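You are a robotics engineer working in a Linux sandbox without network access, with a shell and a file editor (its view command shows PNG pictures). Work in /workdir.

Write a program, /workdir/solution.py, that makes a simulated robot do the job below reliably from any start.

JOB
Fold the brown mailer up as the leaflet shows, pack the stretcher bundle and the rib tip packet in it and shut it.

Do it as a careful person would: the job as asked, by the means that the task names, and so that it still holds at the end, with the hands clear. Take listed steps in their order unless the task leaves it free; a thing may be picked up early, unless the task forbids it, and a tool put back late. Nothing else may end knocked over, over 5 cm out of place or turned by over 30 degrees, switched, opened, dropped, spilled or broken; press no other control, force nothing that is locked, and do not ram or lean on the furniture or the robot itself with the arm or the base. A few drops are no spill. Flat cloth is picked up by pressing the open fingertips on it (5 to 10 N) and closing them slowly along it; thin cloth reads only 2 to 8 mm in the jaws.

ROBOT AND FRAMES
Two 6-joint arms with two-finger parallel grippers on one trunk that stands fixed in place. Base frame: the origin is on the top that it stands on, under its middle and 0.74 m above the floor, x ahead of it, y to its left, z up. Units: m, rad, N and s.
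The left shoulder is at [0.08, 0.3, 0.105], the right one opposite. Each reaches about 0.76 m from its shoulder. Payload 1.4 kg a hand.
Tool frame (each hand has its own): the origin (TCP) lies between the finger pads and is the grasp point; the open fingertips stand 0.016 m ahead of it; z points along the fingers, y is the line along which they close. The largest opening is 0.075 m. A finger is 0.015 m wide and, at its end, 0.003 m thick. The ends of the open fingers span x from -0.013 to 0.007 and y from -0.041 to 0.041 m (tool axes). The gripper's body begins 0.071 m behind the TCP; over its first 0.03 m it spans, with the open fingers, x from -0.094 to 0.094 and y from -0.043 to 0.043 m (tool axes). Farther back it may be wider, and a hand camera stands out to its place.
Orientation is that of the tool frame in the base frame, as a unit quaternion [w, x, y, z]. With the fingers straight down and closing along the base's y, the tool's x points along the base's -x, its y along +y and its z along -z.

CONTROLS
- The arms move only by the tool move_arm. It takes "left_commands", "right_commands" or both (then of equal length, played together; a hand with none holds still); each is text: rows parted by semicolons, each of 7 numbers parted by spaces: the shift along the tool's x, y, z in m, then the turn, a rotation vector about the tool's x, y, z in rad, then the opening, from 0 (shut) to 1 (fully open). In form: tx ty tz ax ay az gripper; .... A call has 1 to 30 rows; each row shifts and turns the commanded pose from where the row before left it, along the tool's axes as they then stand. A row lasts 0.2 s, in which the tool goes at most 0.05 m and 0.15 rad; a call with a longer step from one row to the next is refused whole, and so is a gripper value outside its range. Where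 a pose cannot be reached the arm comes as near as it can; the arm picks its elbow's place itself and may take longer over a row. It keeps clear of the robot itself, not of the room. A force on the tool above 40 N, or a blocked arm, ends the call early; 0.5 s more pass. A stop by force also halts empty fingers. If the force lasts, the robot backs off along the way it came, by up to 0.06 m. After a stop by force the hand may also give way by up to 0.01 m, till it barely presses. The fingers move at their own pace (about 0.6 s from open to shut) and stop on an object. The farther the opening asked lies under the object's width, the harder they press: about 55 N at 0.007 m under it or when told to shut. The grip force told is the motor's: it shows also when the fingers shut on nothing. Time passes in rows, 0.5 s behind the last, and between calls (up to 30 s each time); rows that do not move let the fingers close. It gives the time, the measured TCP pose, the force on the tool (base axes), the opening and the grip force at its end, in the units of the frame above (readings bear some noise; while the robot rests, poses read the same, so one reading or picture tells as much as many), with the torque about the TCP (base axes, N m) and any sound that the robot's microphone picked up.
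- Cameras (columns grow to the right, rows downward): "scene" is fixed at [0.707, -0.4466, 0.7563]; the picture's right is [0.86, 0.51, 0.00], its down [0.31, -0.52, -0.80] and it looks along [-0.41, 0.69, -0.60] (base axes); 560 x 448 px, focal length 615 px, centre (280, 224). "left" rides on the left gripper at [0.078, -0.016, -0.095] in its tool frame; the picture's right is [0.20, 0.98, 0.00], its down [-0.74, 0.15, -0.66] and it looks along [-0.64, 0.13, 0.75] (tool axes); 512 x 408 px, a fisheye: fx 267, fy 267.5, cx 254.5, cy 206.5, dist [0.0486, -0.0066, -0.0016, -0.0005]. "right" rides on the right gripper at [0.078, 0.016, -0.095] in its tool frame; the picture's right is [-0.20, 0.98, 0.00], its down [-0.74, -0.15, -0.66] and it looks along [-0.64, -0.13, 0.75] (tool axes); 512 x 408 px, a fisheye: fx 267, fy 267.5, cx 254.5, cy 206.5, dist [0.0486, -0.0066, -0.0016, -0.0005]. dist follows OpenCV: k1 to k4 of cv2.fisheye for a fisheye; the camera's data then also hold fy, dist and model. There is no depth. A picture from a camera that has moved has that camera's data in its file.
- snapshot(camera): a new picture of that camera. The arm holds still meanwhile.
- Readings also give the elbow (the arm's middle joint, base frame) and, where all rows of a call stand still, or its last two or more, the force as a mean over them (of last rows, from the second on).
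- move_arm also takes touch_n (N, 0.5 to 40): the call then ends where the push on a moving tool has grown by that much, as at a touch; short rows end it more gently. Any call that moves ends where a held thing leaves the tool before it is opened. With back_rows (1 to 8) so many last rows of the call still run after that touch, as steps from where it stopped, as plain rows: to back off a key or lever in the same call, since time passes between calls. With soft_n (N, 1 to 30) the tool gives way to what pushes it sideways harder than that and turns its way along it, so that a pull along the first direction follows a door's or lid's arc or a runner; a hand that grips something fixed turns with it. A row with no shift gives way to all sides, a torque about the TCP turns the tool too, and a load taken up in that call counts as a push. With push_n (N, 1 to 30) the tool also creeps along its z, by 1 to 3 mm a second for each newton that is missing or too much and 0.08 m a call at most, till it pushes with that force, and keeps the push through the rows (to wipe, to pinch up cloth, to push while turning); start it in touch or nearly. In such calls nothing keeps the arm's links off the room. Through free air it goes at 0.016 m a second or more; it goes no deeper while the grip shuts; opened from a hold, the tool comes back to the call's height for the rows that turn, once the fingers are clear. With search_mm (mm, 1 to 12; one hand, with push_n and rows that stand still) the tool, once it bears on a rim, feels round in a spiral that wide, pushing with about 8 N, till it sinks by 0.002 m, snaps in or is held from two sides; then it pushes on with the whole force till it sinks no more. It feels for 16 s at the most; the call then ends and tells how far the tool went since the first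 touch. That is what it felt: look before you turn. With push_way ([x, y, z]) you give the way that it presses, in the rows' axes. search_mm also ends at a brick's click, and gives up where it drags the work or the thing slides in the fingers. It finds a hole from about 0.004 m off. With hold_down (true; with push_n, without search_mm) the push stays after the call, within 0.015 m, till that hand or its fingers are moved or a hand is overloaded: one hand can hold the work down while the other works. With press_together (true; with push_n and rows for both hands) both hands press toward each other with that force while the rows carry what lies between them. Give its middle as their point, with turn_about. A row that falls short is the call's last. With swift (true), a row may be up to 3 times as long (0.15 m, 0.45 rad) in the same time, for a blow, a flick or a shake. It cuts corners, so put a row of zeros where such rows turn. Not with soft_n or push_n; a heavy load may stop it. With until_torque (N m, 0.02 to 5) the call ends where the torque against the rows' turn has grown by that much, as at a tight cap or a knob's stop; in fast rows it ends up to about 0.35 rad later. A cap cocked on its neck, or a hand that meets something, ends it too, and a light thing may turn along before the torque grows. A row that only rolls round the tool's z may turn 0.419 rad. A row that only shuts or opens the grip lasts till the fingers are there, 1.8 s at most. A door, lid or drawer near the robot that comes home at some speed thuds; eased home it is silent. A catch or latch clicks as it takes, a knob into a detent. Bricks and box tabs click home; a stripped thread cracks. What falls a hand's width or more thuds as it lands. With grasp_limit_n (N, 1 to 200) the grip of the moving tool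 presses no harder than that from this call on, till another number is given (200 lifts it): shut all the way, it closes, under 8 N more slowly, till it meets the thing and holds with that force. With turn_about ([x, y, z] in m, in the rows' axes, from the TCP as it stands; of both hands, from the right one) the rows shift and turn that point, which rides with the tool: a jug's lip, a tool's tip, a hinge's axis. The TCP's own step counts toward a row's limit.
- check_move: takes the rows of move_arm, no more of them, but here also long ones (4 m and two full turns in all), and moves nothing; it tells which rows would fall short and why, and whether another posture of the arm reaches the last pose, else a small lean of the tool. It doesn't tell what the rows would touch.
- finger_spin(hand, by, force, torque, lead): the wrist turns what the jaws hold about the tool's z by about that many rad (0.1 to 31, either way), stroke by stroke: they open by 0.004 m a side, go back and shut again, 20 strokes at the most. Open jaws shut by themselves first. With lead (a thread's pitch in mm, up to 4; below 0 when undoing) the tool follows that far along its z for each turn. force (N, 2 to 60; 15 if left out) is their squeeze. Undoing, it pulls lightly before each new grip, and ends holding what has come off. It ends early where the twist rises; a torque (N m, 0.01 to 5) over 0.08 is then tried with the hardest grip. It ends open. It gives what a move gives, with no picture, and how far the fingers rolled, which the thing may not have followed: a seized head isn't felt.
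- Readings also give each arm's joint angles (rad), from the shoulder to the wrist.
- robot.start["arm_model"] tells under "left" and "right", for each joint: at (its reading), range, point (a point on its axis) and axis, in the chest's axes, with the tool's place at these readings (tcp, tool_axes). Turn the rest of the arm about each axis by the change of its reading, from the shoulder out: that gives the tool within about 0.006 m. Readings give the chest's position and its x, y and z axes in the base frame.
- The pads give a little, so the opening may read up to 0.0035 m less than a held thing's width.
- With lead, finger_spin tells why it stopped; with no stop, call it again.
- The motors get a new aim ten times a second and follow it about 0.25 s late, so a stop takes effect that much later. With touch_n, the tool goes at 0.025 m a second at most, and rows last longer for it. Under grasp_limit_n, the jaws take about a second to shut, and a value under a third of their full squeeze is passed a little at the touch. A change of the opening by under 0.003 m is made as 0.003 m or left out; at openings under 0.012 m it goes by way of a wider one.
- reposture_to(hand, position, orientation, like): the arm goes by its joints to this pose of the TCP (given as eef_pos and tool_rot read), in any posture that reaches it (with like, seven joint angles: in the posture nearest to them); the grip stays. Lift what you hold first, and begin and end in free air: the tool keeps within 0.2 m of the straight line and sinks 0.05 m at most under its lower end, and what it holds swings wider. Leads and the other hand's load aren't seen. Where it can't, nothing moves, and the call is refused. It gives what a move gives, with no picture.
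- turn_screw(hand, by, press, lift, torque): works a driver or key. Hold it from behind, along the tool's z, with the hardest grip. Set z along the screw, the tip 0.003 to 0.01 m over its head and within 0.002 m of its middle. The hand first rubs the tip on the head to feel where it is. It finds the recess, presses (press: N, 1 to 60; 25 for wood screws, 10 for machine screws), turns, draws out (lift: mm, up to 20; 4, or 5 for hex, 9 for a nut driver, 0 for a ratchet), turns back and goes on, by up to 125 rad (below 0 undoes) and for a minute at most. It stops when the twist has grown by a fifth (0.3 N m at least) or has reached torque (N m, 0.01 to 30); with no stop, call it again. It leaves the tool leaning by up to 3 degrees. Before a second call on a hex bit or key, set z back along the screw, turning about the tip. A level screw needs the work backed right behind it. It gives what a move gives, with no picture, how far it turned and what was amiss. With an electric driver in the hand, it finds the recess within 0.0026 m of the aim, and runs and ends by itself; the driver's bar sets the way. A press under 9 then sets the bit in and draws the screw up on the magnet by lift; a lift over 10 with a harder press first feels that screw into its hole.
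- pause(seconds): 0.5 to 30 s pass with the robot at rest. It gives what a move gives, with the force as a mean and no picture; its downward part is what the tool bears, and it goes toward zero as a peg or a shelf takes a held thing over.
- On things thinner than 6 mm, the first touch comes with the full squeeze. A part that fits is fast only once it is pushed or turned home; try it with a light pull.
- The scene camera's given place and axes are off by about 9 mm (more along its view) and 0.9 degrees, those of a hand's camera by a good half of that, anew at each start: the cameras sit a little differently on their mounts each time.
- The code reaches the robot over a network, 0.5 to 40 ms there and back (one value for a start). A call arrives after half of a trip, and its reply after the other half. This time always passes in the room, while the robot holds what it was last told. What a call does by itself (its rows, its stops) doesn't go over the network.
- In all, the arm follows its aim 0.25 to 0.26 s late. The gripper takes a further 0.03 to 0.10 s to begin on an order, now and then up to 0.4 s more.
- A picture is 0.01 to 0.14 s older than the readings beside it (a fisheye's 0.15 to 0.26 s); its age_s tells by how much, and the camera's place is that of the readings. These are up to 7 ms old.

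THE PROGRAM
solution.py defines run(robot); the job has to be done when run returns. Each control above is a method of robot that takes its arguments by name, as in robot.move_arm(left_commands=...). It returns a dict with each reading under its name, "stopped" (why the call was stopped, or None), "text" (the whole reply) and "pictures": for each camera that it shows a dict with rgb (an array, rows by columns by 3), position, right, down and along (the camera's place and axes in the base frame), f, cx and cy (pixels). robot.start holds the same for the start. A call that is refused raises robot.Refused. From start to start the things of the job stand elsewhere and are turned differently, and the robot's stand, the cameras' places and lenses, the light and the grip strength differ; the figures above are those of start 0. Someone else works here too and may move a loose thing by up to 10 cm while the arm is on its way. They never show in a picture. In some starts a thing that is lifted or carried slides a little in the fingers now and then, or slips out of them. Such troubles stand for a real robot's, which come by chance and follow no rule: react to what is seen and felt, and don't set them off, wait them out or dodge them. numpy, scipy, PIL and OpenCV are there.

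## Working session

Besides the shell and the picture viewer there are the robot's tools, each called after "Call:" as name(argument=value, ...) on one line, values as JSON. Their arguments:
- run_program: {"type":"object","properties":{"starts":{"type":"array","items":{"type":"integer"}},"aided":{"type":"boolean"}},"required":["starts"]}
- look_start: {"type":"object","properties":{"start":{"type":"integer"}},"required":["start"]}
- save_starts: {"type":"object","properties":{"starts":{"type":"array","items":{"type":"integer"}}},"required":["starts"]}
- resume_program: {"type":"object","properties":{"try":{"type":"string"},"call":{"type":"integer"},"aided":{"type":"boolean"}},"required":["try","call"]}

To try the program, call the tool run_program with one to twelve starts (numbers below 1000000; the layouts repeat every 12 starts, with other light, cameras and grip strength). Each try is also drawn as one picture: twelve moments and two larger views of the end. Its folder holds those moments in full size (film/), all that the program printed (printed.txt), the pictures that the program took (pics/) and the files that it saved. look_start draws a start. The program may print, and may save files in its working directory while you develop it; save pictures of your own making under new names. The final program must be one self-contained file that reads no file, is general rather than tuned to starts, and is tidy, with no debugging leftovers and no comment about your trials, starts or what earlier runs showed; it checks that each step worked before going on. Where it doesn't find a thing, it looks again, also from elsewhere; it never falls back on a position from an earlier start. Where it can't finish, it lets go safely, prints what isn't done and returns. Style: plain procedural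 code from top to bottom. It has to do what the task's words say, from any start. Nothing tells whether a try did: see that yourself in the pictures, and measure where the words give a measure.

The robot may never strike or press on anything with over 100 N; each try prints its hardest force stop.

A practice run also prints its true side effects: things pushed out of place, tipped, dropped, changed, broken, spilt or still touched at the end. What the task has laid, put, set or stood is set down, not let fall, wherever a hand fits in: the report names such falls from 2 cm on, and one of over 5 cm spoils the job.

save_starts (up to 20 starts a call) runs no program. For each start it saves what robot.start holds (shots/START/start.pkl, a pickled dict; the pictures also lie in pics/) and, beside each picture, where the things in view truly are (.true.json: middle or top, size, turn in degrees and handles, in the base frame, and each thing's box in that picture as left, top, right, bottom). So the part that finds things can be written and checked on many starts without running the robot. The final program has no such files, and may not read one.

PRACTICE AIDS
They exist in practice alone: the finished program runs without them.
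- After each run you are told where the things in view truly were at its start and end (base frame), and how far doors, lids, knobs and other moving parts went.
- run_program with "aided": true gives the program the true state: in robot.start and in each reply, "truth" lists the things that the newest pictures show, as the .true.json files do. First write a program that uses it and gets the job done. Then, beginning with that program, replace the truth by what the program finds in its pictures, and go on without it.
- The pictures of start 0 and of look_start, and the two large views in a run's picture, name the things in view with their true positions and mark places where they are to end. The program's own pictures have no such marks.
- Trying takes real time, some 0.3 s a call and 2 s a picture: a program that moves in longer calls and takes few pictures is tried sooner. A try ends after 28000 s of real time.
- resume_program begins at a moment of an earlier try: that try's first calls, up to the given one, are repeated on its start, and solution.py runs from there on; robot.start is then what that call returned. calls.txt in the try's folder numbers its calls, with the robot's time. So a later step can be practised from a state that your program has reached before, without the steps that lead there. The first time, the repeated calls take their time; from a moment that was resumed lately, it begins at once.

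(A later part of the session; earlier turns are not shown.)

```bash
cd /workdir; cat src/40_start.py src/50_walls.py src/60_sides.py
```

```text
# ---------------------------------------------------------------- getting ready

def heading_of(R):
    return deg(np.arctan2(R[1, 0], R[0, 0]))


def gap_between(a, b):
    """How far apart two poses of the mailer are: m and degrees."""
    return np.linalg.norm(a[0] - b[0]), deg(np.linalg.norm(turn_of(a[1].T @ b[1])))


def wake(robot):
    G.robot, G.reply, G.heard = robot, robot.start, ''
    G.scene, G.edge, G.box, G.folds, G.goods = None, 0.5, None, {}, {}
    G.offset = {h: np.zeros(6) for h in SIDE}
    G.grip = {h: 1.0 for h in SIDE}
    G.command = {h: read_pose(h) for h in SIDE}
    G.aim = {h: Aim(*read_pose(h)) for h in SIDE}
    G.mount = {h: find_mount(h, robot.start['pictures'][h]) for h in SIDE}
    for h in SIDE:
        anchor(h, parked(h))


def in_sight(h, aim, points):
    """Which points a hand's camera would show from an aim, clear of its own gripper."""
    shift, turn = G.mount[h]
    view = SimpleNamespace(camera=G.robot.start['pictures'][h], p=aim.p + aim.R @ shift, R=aim.R @ turn)
    u, v = project(view, points).T
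    return (np.abs(u - 256) < 235) & (v > 15) & (v < 300) & ((v < 200) | (np.abs(u - 256) < 70) | (np.abs(u - 256) > 160))


def survey_aims(h, box, count=6):
    """Poses from which a hand's camera sees much of the blank's outline, in postures as unlike as can be."""
    points, out, _ = rim_in_room(panel_poses(box, {}), slice(None))
    beside = points + 0.005 * out
    outline = points[(first_hit(panel_poses(box, {}), box[0] + Z, unit(beside - box[0] - Z))[0] < 0)
                     & (beside[:, 0] < G.edge - 0.02)]
    random, found = np.random.default_rng(0), []
    for _ in range(2500):
        p = V(random.uniform(0.19, 0.38), box[0][1] + random.uniform(-0.2, 0.2), random.uniform(0.08, 0.14))
        aim = Aim(p, downward(random.uniform(0, 360), random.uniform(0, 35), random.uniform(0, 360)))
        q = ik(h, aim.p, aim.R)[0]
        joints, axes, _, _ = links(h, q)
        if joints[4, 0] > 0.17 and abs(q[0]) < 1.15 and room(h, aim) > 0.035:
            effect = np.hstack([np.cross(axes, p - joints) / 0.0015, axes / 0.007])
            found.append((in_sight(h, aim, outline).sum(), aim, effect @ effect.T))
    found = sorted(found, key=lambda f: -f[0])[:max(count, len(found) // 4)]
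    known, aims = np.eye(6), []
    while found and len(aims) < count:
        _, aim, gain = found.pop(int(np.argmax([np.linalg.slogdet(known + f[2])[1] - sum(
            1 / (0.1 + np.linalg.norm(turn_of(f[1].R.T @ a.R))) for a in aims) for f in found])))
        known = known + gain
        aims.append(aim)
    return aims


def sighting(h, found):
    """A hand's joint readings, the mailer's pose in its tool frame, and the weights for that pose's errors."""
    (p, R), (c, B) = tool(h), found.box
    lever = np.eye(6)
    lever[:3, 3:] = np.cross(np.eye(3), c - p).T
    spread = 16 * found.spread[:6, :6] + lever @ np.diag([0.0015] * 3 + [0.008] * 3) ** 2 @ lever.T
    return h, read_joints(h), R.T @ (c - p), R.T @ B, np.linalg.inv(np.linalg.cholesky(spread))


def survey(box):
    """Look at the blank with both hands."""
    sightings = []
    for h in SIDE:
        for aim in survey_aims(h, box):
            swing(h, aim)
            G.reply = G.robot.pause(seconds=0.5)
            view = look(h)
            guess = search_blank(view, heading_of(box[1]) + np.arange(-9, 10, 3), box[0])[0]
            found = fit_mailer(view, guess, {}, ANYWHERE, spans=(30, 24, 16, 10, 6, 4, 3, 3))
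            if found.support > max(60, 0.7 * found.traced):
                sightings.append(sighting(h, found))
        swing(h, parked(h))
    return sightings


def agree(sightings, box, doubt=0.02):
    """The blank's pose and the joints' offsets with which all sightings agree best."""
    def unpacked(x):
        return (box[0] + V(x[0], x[1], 0), Rz(x[2]) @ box[1]), {'left': x[3:9], 'right': x[9:15]}

    def errors(x):
        (c, B), offset = unpacked(x)
        found = [x[:3] / doubt, x[3:] / 0.03]
        for h, q, point, axes, weights in sightings:
            p, R = fk(h, q + offset[h])
            found.append(softened(weights @ np.r_[p + R @ point - c, turn_of(R @ axes @ B.T)], 3))
        return np.concatenate(found)

    return unpacked(least_squares(errors, np.zeros(15), x_scale=0.01).x)


def calibrate():
    """Find the joints' offsets, the blank's pose and the scene camera's."""
    for _ in range(4):
        G.scene = None
        view = look('scene')
        before, G.edge = find_blank(view, ANYWHERE), find_table_edge(view)
        level = before[0] * [1, 1, 0], Rz(rad(heading_of(before[1])))
        sightings = survey(level)
        view = look('scene')
        after = find_blank(view, ANYWHERE)
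        shift, turn = gap_between(before, after)
        if shift < 0.004 and turn < 1 and all(sum(s[0] == h for s in sightings) >= 3 for h in SIDE):
            break
    else:
        raise Failed('the hands could not see the blank lying still')
    G.box, G.offset = agree(sightings, level)
    G.aim = {h: Aim(*fk(h, ik(h, *G.command[h])[0] + G.offset[h])) for h in SIDE}
    turn = G.box[1] @ after[1].T
    G.scene = view.p, view.R = G.box[0] + turn @ (view.p - after[0]), turn @ view.R
    G.edge = find_table_edge(view)
    G.first = 'right' if G.box[0][1] > 0 else 'left'


# ---------------------------------------------------------------- the front and back walls

def spring(angle):
    """The moment (N m) that bends a long crease to this angle for the first time."""
    return 0.004 * angle + 0.04 * (angle > 0)


def resting(angle):
    """The angle that a crease springs back to."""
    return max(0.0, 0.6 * (angle - 8))


def blend(a, b, t):
    """A pose of the mailer on the way from one to another."""
    return between(Aim(*a), Aim(*b), float(np.clip(t, 0, 1)))[:2]


PRESS_POINTS = np.array([(x, s * y, 3) for s in (-1, 1) for x, y in
                         ((0, 200), (0, 133), (0, 75), (-35, 85), (85, 75), (-85, 75), (-85, 30), (82, 120), (-82, 120),
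                          (-170, 65), (-178, 113))]) / 1000


def pressing(point, R, box):
    return Aim(box[0] + box[1] @ point - R @ TIP, R, 0.0)


def drag_holds(target):
    """For each hand a place to press on the blank and a turn of the tool that leave room all the way to a target."""
    boxes = [blend(G.box, target, t) for t in (0, 0.5, 1)]
    turns = [downward(heading, lean, toward) for heading in range(0, 360, 45)
             for lean, toward in ((0, 0), (20, 0), (20, 70), (20, -70), (15, 140), (15, -140))]
    holds = {h: [] for h in SIDE}
    for point in PRESS_POINTS:
        if max((c + B @ point)[0] for c, B in boxes) < G.edge - 0.025:
            for h in SIDE:
                found = []
                for R in turns:
                    aims = [pressing(point, R, box) for box in boxes]
                    spare = room(h, shifted(aims[0], 0.04 * Z))
                    if spare > 0.03:
                        found.append((min(spare, *(room(h, aim) for aim in aims + [shifted(aims[2], 0.04 * Z)])), point, R, aims))
                holds[h] += [f for f in sorted(found, key=lambda f: -f[0])[:6] if f[0] > 0.03]
    best = (0, None)
    for left in holds['left']:
        for right in holds['right']:
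            span = np.linalg.norm(left[1] - right[1])
            worth = min(left[0], right[0], 0.07) + min(span, 0.3) / 5
            if span > 0.18 and worth > best[0] and all(apart(a, b) > 0.035 for a, b in zip(left[3], right[3])):
                best = worth, {'left': left[1:3], 'right': right[1:3]}
    return best[1]


def drag(holds, target, push=7.0):
    """Press on the flat blank with both hands and slide it to a target."""
    for h in SIDE:
        swing(h, shifted(pressing(*holds[h], G.box), 0.04 * Z))
    move(0.01, **{h: [pressing(*holds[h], G.box)._replace(force=-push * Z)] for h in SIDE})
    st('pressed', *SIDE)
    rub = {h: 0.6 * push * unit(pressing(*holds[h], target).p - G.aim[h].p) for h in SIDE}
    for t in (0.3, 0.6, 0.85, 1, 1):
        aims = {h: pressing(*holds[h], blend(G.box, target, t)) for h in SIDE}
        move(0.012, **{h: [aims[h]._replace(force=rub[h] - push * Z)] for h in SIDE})
        st('drag', *SIDE)
        for h in SIDE:
            rub[h] = np.clip(rub[h] + 150 * (aims[h].p - tool(h)[0]) * [1, 1, 0], -10, 10)
    move(0.01, **{h: [aims[h]._replace(force=-push * Z / 2), shifted(aims[h], 0.04 * Z)] for h in SIDE})
    for h in SIDE:
        swing(h, parked(h))


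def edge_place():
    return placed(G.first, G.edge - 0.04, 0.14, np.interp(G.edge, (0.3, 0.43), (-43, -52)))


def drag_to_edge():
    """Slide the blank until a corner of its front wall stands out over the table's edge."""
    goal = edge_place()
    for attempt in range(7):
        shift, turn = gap_between(G.box, goal)
        print('drag', round(shift, 3), round(turn, 1))
        if shift < 0.012 and turn < 3.5:
            return
        for target in (blend(G.box, goal, share) for share in (1, 0.6, 0.3)):
            holds = drag_holds(target)
            if holds:
                drag(holds, target)
                break
        G.box = find_blank(look('scene'))
    raise Failed('the blank could not be brought to the edge of the table')


def on_front(h, angle, y, lean, grip=None, depth=44, press=0.0, moment=0.0, box=None):
    """The aim that pinches the front wall, standing at `angle`, `depth` mm from its crease."""
    up, inward = V(cosd(angle), 0, sind(angle)), V(-sind(angle), 0, cosd(angle))
    R = frame(sind(lean) * Y - cosd(lean) * up, inward)
    torque = np.cross(-depth / 1000 * up, -press * Z) - moment * Y
    return on_box(h, V(54, y, 1.5) + depth * up, R, grip, -press * Z, torque, box=box)


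def fold_front():
    h = G.first
    pinch = on_front(h, 0, 60, 38, 0.45)
    pinch = pinch._replace(R=pinch.R @ Rz(rad(-4) * SIDE[h]))
    swing(h, shifted(backed(pinch, 0.05), 0.1 * Z))
    go(h, backed(pinch, 0.05), pinch, step=0.02)
    st('at edge', h)
    set_grip(h, 0)
    st('pinched', h)
    home = placed(h, min(0.28, G.edge - 0.04), 0.14, 0)
    for part in (range(5, 45, 5), range(45, 100, 5), range(100, 151, 5)):
        go(h, *(on_front(h, a, 60, 38, press=2 + spring(a) / 0.1, moment=spring(a), box=blend(G.box, home, (a - 40) / 70))
                for a in part), step=0.02)
        st('fold', h)
    G.box = home
    go(h, *(on_front(h, a, 60, 38, press=(a - 80) / 10, moment=(a - 85) / 100) for a in range(145, 84, -10)), step=0.02)
    leave(h)
    G.folds['front'] = 80
    observe({'front': 15})


def on_back_ear(h, angle, grip=None, press=0.0, moment=0.0, box=None):
    """The aim that pinches the hand's own back ear, and the wing beside it, with the back wall at `angle`."""
    up, outward = V(-cosd(angle), 0, sind(angle)), V(-sind(angle), 0, -cosd(angle))
    bent = turned(-rad(np.interp(angle, (115, 150), (0, 14))) * up)
    R = bent @ frame(sind(57) * Y - cosd(57) * up, outward)
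    torque = np.cross(0.035 * Y - 0.046 * up, -press * Z) + moment * Y
    return on_box(h, V(-54, -97, 1.5) + 46 * up - 23 * bent @ Y, R, grip, -press * Z, torque, box=box)


def take_front(h, y, lean):
    """Pinch the standing front wall as a handle."""
    pinch = on_front(h, G.folds['front'], y, lean, 0.5)
    swing(h, backed(pinch, 0.07))
    go(h, pinch, step=0.02)
    set_grip(h, 0)
    st('front taken', h)


def leave(h, distance=0.06):
    """Stop pressing, let go, draw back and park."""
    slack = G.aim[h]._replace(force=ZERO, torque=ZERO)
    go(h, slack, slack, slack._replace(grip=0.45))
    go(h, slack, backed(slack, distance), step=0.025)
    swing(h, parked(h))


def rolled(h, box, angle, pivot):
    """The mailer with a hand's own side lifted, turned about a line `pivot` mm beyond its middle."""
    point, R = for_hand(h, pivot / 1000 * Y, Rx(-rad(angle)))
    return box[0] + box[1] @ (point - R @ point), box[1] @ R


def work_place():
    return placed(G.first, min(0.29, G.edge - 0.025), 0.125, 8)


def tilt_blank():
    """Tip the blank by its front wall, so that the other hand can get at the back ear."""
    h, g = G.first, OTHER[G.first]
    take_front(g, 0, 25)
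    way = [rolled(h, blend(G.box, placed(h, 0.315, 0.135, 12), t), 25 * t, 141) for t in np.linspace(0.2, 1, 5)]
    go(g, *(on_front(g, G.folds['front'], 0, 25, box=box) for box in way), step=0.015)
    st('raised', g)
    G.box = way[-1]
    observe({'front': 10, 'back': 4, g + ' outer': 15}, ANYWHERE)


def fold_back():
    h, g = G.first, OTHER[G.first]
    pinch = on_back_ear(h, G.folds['back'], 0.5)
    swing(h, backed(pinch, 0.06))
    go(h, pinch, step=0.015)
    st('at ear', h)
    set_grip(h, 0)
    st('pinched', h)
    home = work_place()
    way = [(t, blend(G.box, home, t)) for t in np.linspace(0.2, 1, 5)]
    move(0.015, **{h: [on_back_ear(h, 55 * t, None, 2 * t, spring(55 * t), box) for t, box in way],
                   g: [on_front(g, 80, 0, 25, press=3 * t ** 3, box=box) for t, box in way]})
    st('down', h, g)
    G.box = home
    go(h, on_back_ear(h, 55, None, 6, spring(55)))
    leave(g)
    st('alone', h)
    for part in (range(60, 105, 5), range(105, 156, 5)):
        go(h, *(on_back_ear(h, a, None, 3 + spring(a) / 0.1, spring(a)) for a in part), step=0.02)
        st('fold', h)
    go(h, *(on_back_ear(h, a, press=(a - 80) / 10, moment=(a - 85) / 100) for a in range(145, 84, -10)), step=0.02)
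    leave(h)
    G.folds['back'] = 80
    observe({'back': 15, 'lid': 10})
# ---------------------------------------------------------------- the side walls

def pointing(heading, elevation, roll):
    """Tool axes with the fingers pointing down at `elevation` toward a heading, their broad side `roll` right of up."""
    z = V(cosd(elevation) * cosd(heading), cosd(elevation) * sind(heading), -sind(elevation))
    right = V(sind(heading), -cosd(heading), 0)
    return frame(z, np.cross(cosd(roll) * np.cross(right, z) + sind(roll) * right, z))


def ear_way(h, wall):
    """The aims with which the shut fingertips push an ear round its crease, nearly flat against its wall."""
    s, height = (1, 28) if wall == 'front' else (-1, 23)
    R = pointing(78, 40, 0) if s > 0 else pointing(140, 54, -155)
    hinge = V(s * (54 + height / np.tan(rad(G.folds[wall]))), -97.3, height)
    aims = []
    for angle, radius in ((-26, 42), (0, 35), (30, 34), (60, 34), (90, 34), (115, 34), (140, 34), (158, 34), (172, 34)):
        out, ahead = V(-s * sind(angle), -cosd(angle), 0), V(-s * cosd(angle), sind(angle), 0)
        aims.append(on_box(h, hinge + radius * out - 4 * ahead, R, 0.0, 8.5 * spring(max(angle, 0)) * ahead, tip=TIP))
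    return aims


def holding(g, box=None, press=8.0, angle=None):
    """The aim of the hand that holds the front wall upright."""
    return on_front(g, angle or G.held, -50, 35, press=press, box=box)


def slide(g, box):
    """Slide the mailer to a place by its front wall and hold it down there."""
    go(g, holding(g, press=0), *(holding(g, blend(G.box, box, t), 0) for t in (0.33, 0.67, 1)), holding(g, box), step=0.02)
    G.box, G.folds['front'] = box, G.held
    observe({'back': 10})


def fold_ear(h, wall):
    way = ear_way(h, wall)
    clear = G.box[1] @ V(0, 0.07 * SIDE[h], 0.025)
    swing(h, shifted(way[0], clear))
    go(h, way[0], step=0.02)
    st('at ear', h)
    go(h, *way[1:5], step=0.01)
    st('ear', h)
    go(h, *way[5:], step=0.01)
    st('ear', h)
    square = way[4]._replace(force=ZERO)
    go(h, way[6]._replace(force=way[6].force / 2), square, shifted(square, clear), step=0.015)
    G.folds[h + ' ' + wall + ' ear'] = 85
    observe({h + ' ' + wall + ' ear': 15, 'back': 10})


# The inner fingertip's way round a side flap: its x, y and z and the opening (mm), the fingers' elevation and
# their tilt toward the front wall (degrees), and the push along y and z (N).
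SCOOP = ((6, -245, 22, 0, 30, 0, 0, 0), (6, -197, 18, 0, 30, 0, 0, 0), (6, -180, 68, 0, 30, 0, 1, 1),
         (6, -160, 85, 20, 32, 0, 1, 1), (6, -145, 93, 42, 35, 0, 1, 0.5), (6, -128, 98, 62, 39, 0, 1.2, 0.5),
         (6, -100, 100, 62, 46, 0, 1.5, 0), (6, -76, 95, 62, 48, 0, 1.5, -1), (6, -64, 87, 56, 50, 0, 0.5, -1.5),
         (6, -62, 75, 50, 62, 0, 0.5, -2))
ROLL = ((8, -180, 88, 62, 68, 18, 0, 0), (8, -145, 90, 62, 64, 18, 0.5, 0), (8, -112, 100, 62, 56, 18, 1.2, 0),
        (8, -76, 95, 62, 52, 18, 1.5, -1), (8, -64, 86, 55, 52, 18, 0.5, -1.5), (8, -62, 73, 48, 65, 18, 0.5, -2),
        (6, -62, 55, 43, 80, 16, 0.5, -3), (4, -64, 38, 40, 90, 12, 0, -2), (3, -68, 27, 35, 90, 10, 0, -1),
        (3, -81, 26, 22, 90, 10, 0, 0), (3, -96, 27, 0, 90, 10, 0, 0))


def roll_aim(h, x, y, z, opening, elevation, tilt, *push):
    R = Ry(rad(tilt)) @ pointing(np.interp(elevation, (40, 60), (85, 90)), elevation, 90)
    return on_box(h, (x, y, z), R, opening / 75, V(0, *push), tip=TIP + opening / 2000 * Y)


def scoop(h):
    """Get under the side flap while the other hand tips the mailer, and stand the outer wall up."""
    g = OTHER[h]
    way = [roll_aim(h, *point) for point in SCOOP[:6]]
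    swing(h, shifted(way[0], 0.045 * Z))
    go(g, holding(g, press=0), holding(g, rolled(h, G.box, 17, 141 if h == G.first else 101), 0.5), step=0.015)
    st('rolled', g)
    go(h, *way[:2], step=0.015)
    go(g, holding(g), step=0.015)
    st('level', h, g)
    go(h, *way[2:], step=0.015)


def curl_side(h):
    """Begin to curl the side flap over, so that it stays up by itself."""
    g = OTHER[h]
    way = [roll_aim(h, *point) for point in SCOOP[6:]]
    move(0.012, **{h: way[:2], g: [holding(g, angle=84), holding(g, angle=88)]})
    st('up', h)
    go(h, *way[2:], step=0.012)
    st('curl', h)
    go(h, *way[2::-1], roll_aim(h, 6, -200, 100, 62, 50, 0, 0, 0), step=0.015)
    swing(h, parked(h))
    G.folds.update({h + ' outer': 46, h + ' top': 32, h + ' inner': 4})
    observe({h + ' outer': 15, h + ' top': 15})


def tip_on_box(h):
    """Where the middle between the fingertips is in the mailer's frame (mm), written for the right hand."""
    (p, R), (c, B) = tool(h), G.box
    return for_hand(h, 1000 * B.T @ (p + R @ TIP - c), R)[0]


def seat_tabs(h):
    """Squeeze the inner wall upright and rub it down, so that its tabs catch. Gives the wall's place."""
    set_grip(h, 0)
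    st('squeezed', h)
    wall, aim = tip_on_box(h)[1], G.aim[h]
    set_grip(h, 0, grasp_limit_n=13)
    go(h, aim._replace(force=-30 * Z), aim._replace(force=-30 * Z), step=0.005)
    st('rubbed', h)
    go(h, aim._replace(force=-8 * Z), step=0.01)
    set_grip(h, 10.6 / 75, grasp_limit_n=200)
    st('eased', h)
    set_grip(h, 0.3)
    st('opened', h)
    go(h, roll_aim(h, 6, wall + 12, 88, 24, 90, 10, 0, 0), step=0.02)
    return wall


def press_top(h, wall):
    """Press on the wall's top until the tabs click."""
    def on_top(y, z, push=0):
        return on_box(h, (8, y, z), pointing(90, 90, 30), 0.0, -push * Z, tip=TIP)

    y = wall + 0.5
    go(h, on_top(y, 88), on_top(y, 74), step=0.02)
    y += wall + 0.5 - tip_on_box(h)[1]
    go(h, on_top(y, 74), on_top(y, 61), step=0.005)
    st('touch', h)
    G.heard = ''
    for push in (20, 28, 35):
        go(h, on_top(y, 63, push), on_top(y, 63, push), step=0.005)
        st('press', h)
        if 'click' in G.heard:
            break
    go(h, on_top(y, 63), on_top(y, 95), step=0.02)
    return 'click' in G.heard


def roll_in(h, start):
    """Roll the inner wall over the ears."""
    way = [roll_aim(h, *point) for point in ROLL]
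    go(h, *way[start:4], step=0.013)
    st('over', h)
    go(h, *way[4:], step=0.01)
    st('rolled in', h)


def lock_side(h):
    G.heard = ''
    wall = seat_tabs(h)
    if 'click' not in G.heard and not press_top(h, wall):
        raise Failed('the side wall did not click home')
    G.folds.update({h + ' outer': 90, h + ' top': 90, h + ' inner': 90, 'front': 89, 'back': 89})
    swing(h, parked(h))


def on_far_ear(h, angle, grip=None, press=0.0):
    """The aim that pinches the hand's own back ear from above, with the back wall at `angle`."""
    up, inward = V(-cosd(angle), 0, sind(angle)), V(sind(angle), 0, cosd(angle))
    R = frame(sind(39) * Y - cosd(39) * up, inward)
    return on_box(h, V(-54, -126, 1.5) + 44 * up, R, grip, -press * Z, np.cross(0.035 * Y - 0.042 * up, -press * Z))


def square_back():
    """Hold the back wall upright, so that its ear lets the first side wall click home."""
    g = OTHER[G.first]
    box = placed(g, min(0.28, G.edge - 0.04), -0.035, 27)
    go(g, *(holding(g, blend(G.box, box, t), 0, 88) for t in (0, 0.25, 0.5, 0.75, 1)), step=0.02)
    G.box, G.folds['front'] = box, 81
    leave(g)
    observe({'back': 15, 'lid': 5})
    pinch = on_far_ear(g, G.folds['back'], 0.5)
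    swing(g, backed(pinch, 0.06))
    go(g, pinch, step=0.015)
    st('at ear', g)
    set_grip(g, 0)
    go(g, *(on_far_ear(g, a, press=6) for a in np.linspace(G.folds['back'], 87, 4)), step=0.015)
    st('square', g)
    G.folds['back'] = 85
    observe({'back': 5})


def side_place(h, heading):
    return placed(h, min(0.26, G.edge - 0.08), 0.09 if h == G.first else 0.03, heading)


def fold_ears(h, held, heading):
    g = OTHER[h]
    take_front(g, -50, 35)
    G.held = held
    slide(g, side_place(h, heading))
    fold_ear(h, 'front')
    fold_ear(h, 'back')
    swing(h, parked(h))
    slide(g, side_place(h, heading))


def first_ears():
    fold_ears(G.first, 80, 10)


def first_flap():
    scoop(G.first)
    curl_side(G.first)


def first_side():
    h = G.first
    swing(h, backed(roll_aim(h, *ROLL[0]), 0.03))
    roll_in(h, 0)
    lock_side(h)
    leave(OTHER[h])
    observe({'back': 5, 'front': 5})


def second_ears():
    fold_ears(OTHER[G.first], 89, 15)


def second_side():
    h = OTHER[G.first]
    scoop(h)
    roll_in(h, 2)
    leave(G.first)
    lock_side(h)
    observe()
```

```bash
cd /workdir; cat src/70_goods.py src/80_lid.py src/85_steps.py; cat dev/dbg.py dev/x0.py dev/x1.py dev/mk
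```

```text
# ---------------------------------------------------------------- the goods

# Each good's size and that of its coloured mark (m), its x in the mailer (mm), and the hand's lean as it lays it there.
Good = namedtuple('Good', 'size mark place lean')
GOODS = {'rib tip packet': Good(V(0.07, 0.045, 0.019), V(0.07, 0.018), -19, 13),
         'stretcher bundle': Good(V(0.144, 0.022, 0.018), V(0.058, 0.022), 23, -5)}
BOARD = 0.009


def spot_good(name, view, floor=BOARD):
    """A good's pose, from its mark: the packet's red stripe or the bundle's yellow band. None if it does not show."""
    size, mark = GOODS[name][:2]
    top, cell, packet = floor + size[2], 0.0015, 'packet' in name
    rgb, points = from_above(view, top, cell)
    r, g, b = np.moveaxis(rgb, -1, 0) / (rgb.sum(-1) + 30)
    shown = (r - g > 0.19) if packet else (g - b > 0.2) & (r - g > -0.02)
    shown &= (points[..., 0] < G.edge + 0.02) & (points[..., 0] > -0.08)
    shown = cv2.morphologyEx(np.uint8(shown), cv2.MORPH_CLOSE, np.ones((5, 5)))
    best = (1, None)
    for contour in cv2.findContours(shown, cv2.RETR_EXTERNAL, cv2.CHAIN_APPROX_SIMPLE)[0]:
        m = cv2.moments(cv2.convexHull(contour))
        if m['m00'] * cell ** 2 < mark.prod() / 3:
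            continue
        spread, axes = np.linalg.eigh(np.array([[m['mu02'], m['mu11']], [m['mu11'], m['mu20']]]) / m['m00'])
        middle = points[0, 0] + cell * V(m['m01'], m['m10'], 0) / m['m00']
        B = Rz(np.arctan2(axes[1, 1], axes[0, 1]))
        slant = size[2] * B.T @ (view.p - middle) / (view.p - middle)[2]
        flank = 0 if packet else slant[1]
        misfit = np.abs(cell * (np.sqrt(12 * spread[::-1]) + 1) - mark - V(0, abs(flank))).max() / 0.018
        beside = np.array([(x, s * 0.02, 0) if packet else (s * 0.05, x / 8, 0) for s in (1, -1) for x in (-0.025, 0.025)])
        near = sample(view.rgb, project(view, middle + beside[None] @ B.T))[0]
        plain = (np.ptp(near, axis=1) / (near.max(1) + 20)).reshape(2, 2).mean(1)
        if packet:
            middle = middle + np.sign(plain[1] - plain[0]) * (size[1] - mark[1]) / 2 * B[:, 1]
        if misfit < best[0] and plain.min() < 0.3:
            best = misfit, (middle - flank / 2 * B[:, 1] - size[2] / 2 * Z, B)
    return best[1]


def lookouts():
    """Hands and aims from which the whole table in front of the robot can be searched."""
    return [(h, Aim(*for_hand(h, V(x, y, 0.15), downward(heading, 5)), 1.0))
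            for x, y, heading in ((0.26, -0.5, -45), (0.12, -0.53, -90), (0.27, -0.15, 140)) for h in SIDE]


def search_good(name):
    """Find a good with the scene camera, or else with the hands' cameras."""
    G.goods[name] = spot_good(name, look('scene'))
    for h, aim in lookouts():
        if G.goods[name] is None and clearance(h, ik(h, aim.p, aim.R)[0], 1.0, things_in_the_way()) > 0.01:
            swing(h, aim)
            G.goods[name] = spot_good(name, look(h))
            swing(h, parked(h))
    if G.goods[name] is None:
        raise Failed('the %s is nowhere to be seen' % name)


def gripping(pose, pitch, along, grip=None):
    """The aim that holds a good across its width, the fingertips just above its underside."""
    c, B = pose
    R = B @ Ry(rad(180 - pitch))
    return Aim(c + B @ V(along, 0, -0.007) - R @ TIP, R, grip)


def packed_pose(name, way):
    """The pose in which a good meets the mailer's floor, its length pointing to the left (1) or right (-1)."""
    (size, _, x, lean), (c, B) = GOODS[name], G.box
    point = V(x / 1000, -way * (0.072 - size[0] / 2) / 2, CARD + size[2] / 2 + size[1] / 2 * abs(sind(lean)))
    return c + B @ point, B @ Ry(rad(lean)) @ Rz(rad(90 * way))


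def best_grip(name):
    """The hand, its hold on a good and the way round to lay it that leave the arm most room."""
    (c, B), found = G.goods[name], []
    holds = [(0, 0), (10, 0), (20, 0)] if 'packet' in name else [(0, -0.03), (5, -0.015), (12, 0), (20, 0), (20, 0.015), (25, 0.03)]
    for h, turn, hold, way in itertools.product(SIDE, (0, np.pi), holds, (1, -1)):
        aims = gripping((c, B @ Rz(turn)), *hold), gripping(packed_pose(name, way), *hold)
        spare = min(room(h, shifted(aim, height * Z)) for aim in aims for height in (0, 0.085))
        found.append((min(spare, 0.05) - abs(hold[1]) / 3 - abs(hold[0] - 12) / 3000, h, (c, B @ Rz(turn)), hold, way))
    return max(found, key=lambda f: f[0])[1:]


def hover_over(name):
    """Bring a hand over a good and look, until it is seen right below."""
    h = None
    for _ in range(6):
        before, (h, pose, hold, way) = h, best_grip(name)
        if before not in (None, h):
            swing(before, parked(before))
        swing(h, shifted(gripping(pose, *hold, 1.0), 0.07 * Z))
        G.goods[name] = seen = spot_good(name, look(h))
        if seen is None:
            swing(h, parked(h))
            search_good(name)
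        elif np.linalg.norm(seen[0] - pose[0]) < 0.012 and abs(seen[1][:, 0] @ pose[1][:, 0]) > cosd(10):
            return h, (seen[0], seen[1] @ Rz(np.pi * (seen[1][:, 0] @ pose[1][:, 0] < 0))), hold, way
    raise Failed('no hand could get over the %s' % name)


def is_held(h, name):
    return abs(width(h) - GOODS[name].size[1] + 0.001) < 0.006


def pick_up(h, name, pose, hold):
    """Feel for what the good lies on, grip it just above that and lift it."""
    aim = gripping(pose, *hold, min(1.0, GOODS[name].size[1] / 0.075 + 0.4))
    go(h, shifted(aim, 0.025 * Z), step=0.02)
    aim = shifted(aim, (G.aim[h].p - tool(h)[0]) * [1, 1, 0])
    go(h, shifted(aim, -0.009 * Z), step=0.008)
    st('down', h)
    rise = tool(h)[0][2] - aim.p[2]
    if rise < 0.008:
        go(h, shifted(aim, (rise + 0.002) * Z))
        set_grip(h, 0, grasp_limit_n=30)
    if rise >= 0.008 or not is_held(h, name):
        set_grip(h, aim.grip)
    go(h, shifted(G.aim[h], 0.085 * Z), step=0.02)
    return is_held(h, name)


def lay_in(h, name, hold, way):
    """Carry a good over the mailer, lower it to the floor and let go."""
    aim = gripping(packed_pose(name, way), *hold)
    swing(h, backed(aim, 0.09), GOODS[name].size[0] / 2 + abs(hold[1]))
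    if not is_held(h, name):
        return
    go(h, backed(aim, 0.06), step=0.015)
    aim = shifted(aim, (G.aim[h].p - tool(h)[0]) * [1, 1, 0])
    go(h, shifted(aim, -0.003 * Z), step=0.01)
    st('laid', h)
    set_grip(h, (width(h) + 0.008) / 0.075)
    go(h, backed(aim, 0.09), step=0.015)


def is_packed(name):
    (c, B), (p, R), size = G.box, G.goods[name], GOODS[name].size
    reach = np.abs(B.T @ (p - c)) + np.abs(B.T @ R) @ size / 2
    print('reach', reach.round(3), (B.T @ (p - c)).round(3))
    return reach[0] < 0.056 and reach[1] < 0.092


def pack(name):
    for _ in range(5):
        h, pose, hold, way = hover_over(name)
        print(h, hold, way, (1000 * (pose[0] - D.truth[name]['centre'] - G.dbg_shift)).round(1))
        if pick_up(h, name, pose, hold):
            lay_in(h, name, hold, way)
        set_grip(h, G.grip[h] or 0.5, grasp_limit_n=200)
        G.goods[name] = spot_good(name, look(h), CARD)
        swing(h, parked(h))
        if G.goods[name] is None:
            search_good(name)
        observe()
        if is_packed(name):
            del G.goods[name]
            return
    raise Failed('the %s could not be laid in the mailer' % name)
# ---------------------------------------------------------------- the lid

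def on_lid(h, grip=None, press=0.0):
    """The aim that pinches the upright lid across its flat wing."""
    return on_box(h, (-54, -62, 116), pointing(90, 42, 180), grip, -press * Z, tip=TIP)


def by_front_finger(h, point, opening, R, push=ZERO):
    """The aim that puts the fingertip nearer to the front wall at a point (mm)."""
    return on_box(h, point, R, opening / 75, push, tip=TIP + np.sign(R[0, 1]) * opening / 2000 * Y)


def tuck_way(h):
    """One finger pushes the tuck flap over; not far, since its spring is to hold the lid shut."""
    aims = []
    for angle, opening in ((-30, 45), (0, 45), (25, 55), (50, 66), (75, 70), *((a, 70) for a in range(96, 145, 8))):
        out, ahead = V(sind(angle), 0, cosd(angle)), V(cosd(angle), 0, -sind(angle))
        push = np.interp(angle, (0, 25, 75, 102), (0, 5, 4, 4)) * ahead
        aims.append(by_front_finger(h, V(-54, -35, 169.5) + 43 * out, opening, pointing(90, 52, 0), push))
    return aims


def tuck_angle(h, p, R):
    """How far round the tuck flap's crease the front fingertip of a tool pose is, with the lid upright."""
    c, B = G.box
    x, _, z = B.T @ (p + R @ (TIP + np.sign(B[:, 0] @ R[:, 1]) * width(h) / 2 * Y) - c) - V(-0.054, 0, 0.1695)
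    print('   tuck angle %.0f r %.0f' % (deg(np.arctan2(x, z)) + 3, 1000 * np.hypot(x, z)))
    return deg(np.arctan2(x, z)) + 3


def wing_way(h):
    """The same for a wing."""
    aims = []
    for angle, opening in ((-28, 40), (0, 40), (25, 50), (50, 60), (75, 66), (100, 62), (120, 50), (140, 35), (160, 19), (175, 0)):
        out, ahead = V(sind(angle), -cosd(angle), 0), V(cosd(angle), sind(angle), 0)
        push = 12 * spring(max(angle, 0)) * ahead * [angle < 130, 1, 1]
        aims.append(by_front_finger(h, V(-54, -89.4, 114) + 40 * out - 3 * ahead, opening, pointing(90, 42, 180), push))
    return aims


def lid_point(lid, y, reach):
    """A point on the lid's outside, `reach` mm from its hinge."""
    return V(-54, y, 64.5) + Ry(rad(lid)) @ V(-1.5, 0, reach)


def astride(h, lid, opening, tilt, push):
    """The aim with the rear fingertip on the lid's outside and the other one beyond the tuck flap's crease."""
    R = Ry(rad(tilt)) @ pointing(90, 47, 0)
    return on_box(h, lid_point(lid, -15, 63), R, opening / 75, -push * Z, tip=TIP - np.sign(R[0, 1]) * opening / 2000 * Y)


def lid_place(h, heading, y=0.0):
    return placed(h, min(0.27, G.edge - 0.055), y, heading)


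def fold_tuck(h):
    g = OTHER[h]
    pinch = on_lid(g, 0.45)
    swing(g, backed(pinch, 0.085))
    go(g, pinch, step=0.02)
    set_grip(g, 0)
    go(g, on_lid(g, press=8))
    st('lid held', g)
    way = tuck_way(h)
    swing(h, shifted(way[0], 0.055 * Z))
    go(h, way[0], step=0.02)
    follow(h, way[1:], lambda p, R: tuck_angle(h, p, R) > 114)
    go(h, *(aim._replace(force=ZERO) for aim in (way[6], way[4], way[3], way[2], backed(way[2], 0.02))), step=0.015)
    swing(h, parked(h))
    leave(g, 0.085)
    G.folds['tuck'] = 65
    observe({'tuck': 10, 'lid': 10})


def fold_wing(h):
    way = wing_way(h)
    clear = G.box[1] @ V(0, 0.045 * SIDE[h], 0.005)
    swing(h, shifted(way[0], clear))
    go(h, way[0], step=0.02)
    st('behind', h)
    go(h, *way[1:4], step=0.01)
    st('wing', h)
    go(h, *way[4:7], step=0.01)
    st('wing', h)
    go(h, *way[7:], step=0.006)
    st('flat', h)
    go(h, *(aim._replace(force=aim.force / 4) for aim in way[-2:3:-1]), shifted(way[4]._replace(force=ZERO), clear), step=0.015)
    swing(h, parked(h))
    G.folds[h + ' wing'] = 92
    observe({h + ' wing': 10, 'lid': 10})


def on_tuck(h, lid, tuck, opening, radius=43):
    """The aim with one fingertip on the tuck flap and the other one behind the lid, against both their springs."""
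    R = Ry(rad(lid + tuck))
    point = lid_point(lid, -15, 105) + 1.5 * Ry(rad(lid)) @ X + R @ V(-2, 0, radius)
    push = np.interp(tuck, (65, 115), (0, 4)) * R @ X + (lid > 5) * spring(lid) / 0.063 * Ry(rad(lid)) @ X
    return by_front_finger(h, point, opening, Ry(rad(lid - 31)) @ pointing(90, 47, 0), push)


def lid_angle(h, p, R):
    """How far round the lid's hinge the rear fingertip of a tool pose is."""
    c, B = G.box
    x, _, z = B.T @ (p + R @ (TIP - np.sign(B[:, 0] @ R[:, 1]) * width(h) / 2 * Y) - c) - V(-0.054, 0, 0.0645)
    print('   lid angle %.0f r %.0f' % (deg(np.arctan2(x, z)) + 1.5, 1000 * np.hypot(x, z)))
    return deg(np.arctan2(x, z)) + 1.5


def lower_lid(h):
    """Take lid and tuck flap between the fingertips, bend the flap in and bring its end down behind the front wall."""
    way = [on_tuck(h, *step) for step in ((0, 50, 60, 47), (1, 65, 60, 47), (2, 80, 60, 46), (3, 92, 60, 45), (3, 104, 56, 44), (4, 113, 49, 43))]
    swing(h, shifted(way[0], 0.03 * Z))
    go(h, *way, step=0.008)
    st('arc', h)
    if tuck_angle(h, *tool(h)) < 100:
        raise Failed('the tuck flap did not come round')
    if not follow(h, [on_tuck(h, lid, 113, 48) for lid in (*range(10, 64, 6), 64, 64, 64)], lambda p, R: lid_angle(h, p, R) > 62):
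        raise Failed('the lid did not come down')


def press_lid(h):
    way = [astride(h, *step) for step in ((66, 49, 29, 5), (69, 50, 20, 6), (72, 58, 10, 6), (78, 66, 0, 7), (85, 70, 0, 8), (91, 70, 0, 9), (91, 70, 0, 12))]
    follow(h, way, lambda p, R: lid_angle(h, p, R) > 99)
    go(h, astride(h, 88, 70, 0, 0), astride(h, 70, 70, 0, 0), astride(h, 45, 70, 0, 0), shifted(astride(h, 45, 70, 0, 0), 0.02 * Z), step=0.01)
    swing(h, parked(h))


def find_goods():
    for name in GOODS:
        search_good(name)


def set_for_packing():
    g = OTHER[G.first]
    G.held = 90
    take_front(g, -50, 35)
    slide(g, lid_place(G.first, -15))
    leave(g)
    observe()


def pack_goods():
    for name in GOODS:
        pack(name)


def tuck():
    fold_tuck(G.first)


def wing(h):
    g = OTHER[h]
    take_front(g, -50, 35)
    slide(g, lid_place(h, 20))
    fold_wing(h)
    if h == G.first:
        slide(g, lid_place(h, -2, 0.035))
    leave(g)
    observe()


def wing1():
    wing(OTHER[G.first])


def wing2():
    wing(G.first)


def shut():
    lower_lid(G.first)
    press_lid(G.first)
    G.folds.update(lid=90, tuck=90)
    observe()


def tilt_and_back():
    tilt_blank()
    fold_back()


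STEPS = [find_goods, drag_to_edge, fold_front, tilt_and_back, first_ears, first_flap, square_back, first_side, second_ears, second_side,
         set_for_packing, pack_goods, tuck, wing1, wing2, shut]
# ---- practice wrapper (never in the final program)
import pickle, traceback
D=SimpleNamespace(shown={},n=0,truth={},log=[],shots=[])
SHORT={'front':'fw','back':'bw','lid':'l','tuck':'lt','front ear':'fe','back ear':'be','outer':'ow','top':'wt','inner':'iw','wing':'lw'}
LONG={'front':'front wall','back':'back wall','lid':'lid','tuck':'tuck flap','front ear':'front ear','back ear':'back ear','outer':'outer wall','top':'wall top','inner':'inner wall','wing':'lid wing'}
def tname(k):
    s,_,r=k.partition(' ')
    return 'brown mailer '+(OTHER[s]+' '+LONG[r] if s in SIDE else LONG.get(k,''))
def sname(k):
    s,_,r=k.partition(' '); return s[0].upper()+SHORT[r] if s in SIDE else SHORT[k]
def note(r):
    for t in r.get('truth') or []: D.truth[t['name']]=dict(t,n=D.n)
def strip(r): return {k:v for k,v in r.items() if k not in('pictures',)}
class Spy:
    def __init__(s,r): s.r=r; s.start=r.start; s.Refused=r.Refused; note(r.start)
    def __getattr__(s,name):
        def f(**k):
            D.n+=1; r=getattr(s.r,name)(**k); note(r)
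            if name=='snapshot':
                c=k['camera']; D.shots.append(dict(n=D.n,name=c,camera=r['pictures'][c],truth=dict(D.truth),state=state(),tag=getattr(D,'tag',''),obs=getattr(D,'obs',None)))
            else:
                D.log.append(dict(n=D.n,name=name,r=strip(r),command=dict(getattr(G,'command',{})),truth=dict(D.truth)))
                for kk,v in r.items():
                    if v and ('reach' in kk or kk=='stopped' or 'sound' in kk or 'heard' in kk): print('  !',D.n,kk,str(v)[:160])
            return r
        return f
def state(): return pickle.loads(pickle.dumps({k:(strip(v) if k=='reply' else {h:tuple(a) for h,a in v.items()} if k=='aim' else v) for k,v in G.__dict__.items() if k!='robot'}))
def true_box():
    m=D.truth['brown mailer']; R=Rz(rad(m['yaw']-90)); A=[];B=[]
    for k in ('front','back','lid','tuck','left outer','right outer','left top','right top','left inner','right inner'):
        t=D.truth.get(tname(k))
        if t and t.get('n')==m.get('n'): A.append(t['axis']); B.append(PANELS[k].axis)
    if m['tilt']>0 and len(A)>1 and np.linalg.matrix_rank(np.array(B))>1: R=Rotation.align_vectors(A,B)[0].as_matrix()
    p=V(*m['centre'])-R@V(0,0,0.0015)+getattr(G,'dbg_shift',0)
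    if m['centre'][2]<0.0025: p[2]=0
    return p,R
def true_folds(): return {k:D.truth[tname(k)]['now'] for k in PANELS if k!='bottom' and tname(k) in D.truth}
def use_truth(): G.box=true_box(); G.folds=true_folds()
def st(tag='',*hands):
    s='%d %s'%(D.n,tag)
    if D.truth:
        c,B=true_box(); s+=' box %d,%d,%d th %.0f'%(*(1000*c).round(),heading_of(B))+(' pitch %.0f roll %.0f'%(-deg(B[2,0]),deg(B[2,1])) if B[2,2]<0.9998 else '')+' |'
        s+=' '.join('%s=%.0f%s'%(sname(k),a,'?'*(D.truth[tname(k)].get('n',0)<D.n)) for k,a in true_folds().items() if abs(a)>1.5 and (tag.startswith('==') or tag=='FAILED' or abs(a-D.shown.get(k,0))>1.5))
        D.shown.update({k:a for k,a in true_folds().items() if abs(a-D.shown.get(k,0))>1.5})
    for h in hands:
        p,R=tool(h); c,B=true_box() if D.truth else G.box; a=G.aim[h]
        s+=' | %s tip %s err %s %.0fdeg w%.1f'%(h[0],(B.T@(p+R@TIP-c)*1000).round().astype(int),(B.T@(p-a.p)*1000).round().astype(int),deg(np.linalg.norm(turn_of(R@a.R.T))),1000*width(h))
    print(s)
def info():
    chk(); G.dbg_shift=(G.box[0]-true_box()[0])*[1,1,0]; print('edge',round(G.edge,3),G.first,[deg(G.offset[h]).round(1).tolist() for h in SIDE])
def chk():
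    c,B=true_box(); print('   est err mm',((G.box[0]-c)*1000).round(1),'deg',deg(turn_of(G.box[1]@B.T)).round(1))
def practice(robot,steps,resume=None):
    global print
    import builtins,time
    out=open('log.txt','w'); t0=time.time()
    def print(*a): builtins.print(*a,file=out,flush=True)
    robot=Spy(robot); D.live=True
    try:
        if resume:
            s=pickle.load(open('/workdir/runs/%s.pkl'%resume,'rb')); D.n=s.pop('n'); D.truth={**s.pop('truth'),**D.truth}; G.heard=''; G.goods={}; G.__dict__.update(s); G.robot=robot
            G.aim={h:Aim(*a) for h,a in G.aim.items()}
        else: wake(robot)
        for step in steps:
            D.tag=getattr(step,'__name__',''); step()
            pickle.dump(dict(state(),n=D.n,truth=D.truth),open('s%d.pkl'%D.n,'wb')); st('== '+D.tag+' done'); last='all done'
    except Exception as e: print(traceback.format_exc()[-700:]); st('FAILED','left','right'); last='FAILED in %s: %r'%(D.tag,e)
    finally: builtins.print(last,D.n); pickle.dump(dict(log=D.log,shots=D.shots),open('log.pkl','wb'))

_observe=observe
def observe(*a,**k):
    """vision, checked against the truth and then replaced by it"""
    D.obs=(a,k,__import__('sys')._getframe(1).f_code.co_name)
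    try:
        _observe(*a,**k); c,B=true_box(); F=true_folds()
        print('   see: err',((G.box[0]-c)*1000).round().astype(int),deg(turn_of(G.box[1]@B.T)).round().astype(int),' '.join('%s%+.0f'%(sname(n),G.folds.get(n,0)-v) for n,v in F.items() if abs(G.folds.get(n,0)-v)>3))
    except Failed as e: print('   see failed',e)
    D.obs=None
    if getattr(D,'cheat',True): use_truth()
_swing=swing
def swing(h,aim,*a):
    _swing(h,aim,*a)
    who=__import__('sys')._getframe(1).f_code.co_name
    if getattr(D,'extra',False) and who not in('survey','drag','hover_over','lay_in','search_good') and np.linalg.norm(aim.p-parked(h).p)>0.01: D.obs=('hover',who); look(h); D.obs=None
def run(robot): practice(robot,[calibrate,info]+STEPS)
D.extra=True
def fine(tag,h):
    g=lambda k:D.truth[tname(k)]['now']
    o,t,i=(g(h+' '+k) for k in('outer','top','inner')); c=lambda a:V(cosd(a),sind(a)); p=V(100.7,1.5)+63*c(o)+7*c(o+t)+60.3*c(o+t+i)
    P,R=tool(h); cc,B=true_box()
    print(D.n,tag,'o%.1f t%.1f%s i%.1f edge %.1f %.1f'%(o,t,'?'*(D.truth[tname(h+' top')]['n']<D.n),i,*p),'fw %.1f bw %.1f'%(g('front'),g('back')),'ears %.0f %.0f'%(g(h+' front ear'),g(h+' back ear')),'tip',(1000*B.T@(P+R@TIP-cc)).round().astype(int),'w%.1f g%.0f Fz%.0f'%(1000*width(h),G.reply[h+'_gripper_force'],G.reply[h+'_contact_force'][2]))
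def overfold():
    h='right'; G.held=G.folds['front']
    take_front(h,60,38)
    for extra,hold in ((0,25),(0.5,0),(1.0,0)):
        go(h, *(on_front(h, a, 60, 38, press=2 + spring(a) / 0.1, moment=spring(a)) for a in range(85,146,10)), step=0.02)
        st('at',h)
        if extra: go(h, on_front(h, 146, 60, 38, press=2+spring(146)/0.1+extra/0.035, moment=spring(146)),step=0.01); st('hard',h)
        if hold: G.reply=G.robot.pause(seconds=hold); st('held',h)
        print(D.truth[tname('front')]['now'])
        go(h, *(on_front(h, a, 60, 38, press=(a - 80) / 10, moment=(a - 85) / 100) for a in range(145, 84, -10)), step=0.02)
        set_grip(h,0.5); print('rest',D.truth[tname('front')]['now']); use_truth(); go(h,on_front(h,G.folds['front'],60,38)); set_grip(h,0)
def slow_roll():
    h='right'; way=[roll_aim(h,*p) for p in ROLL]
    swing(h, backed(way[0], 0.03)); go(h,*way[:4],step=0.013); fine('over',h)
    for a,b in zip(way[3:],way[4:]):
        for t in (0.5,1): go(h,between(a,b,t)._replace(grip=a.grip+(b.grip-a.grip)*t),step=0.01); fine('roll',h)
    aim=G.aim[h]; set_grip(h,0,grasp_limit_n=13); fine('13',h)
    for f in (5,10,15,20,25,30): go(h,aim._replace(force=-f*Z),step=0.005); fine('rub %d'%f,h)
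def run(robot):
    if robot.start['time_s']<300: practice(robot,[overfold],'070_start18/s99')
    else: practice(robot,[slow_roll],'070_start18/s169')
#!/bin/bash
# practice build: src + dbg + experiment file
cd /workdir; cat src/[1-8]*.py dev/dbg.py "$@" > solution.py; python3 -m py_compile solution.py
```

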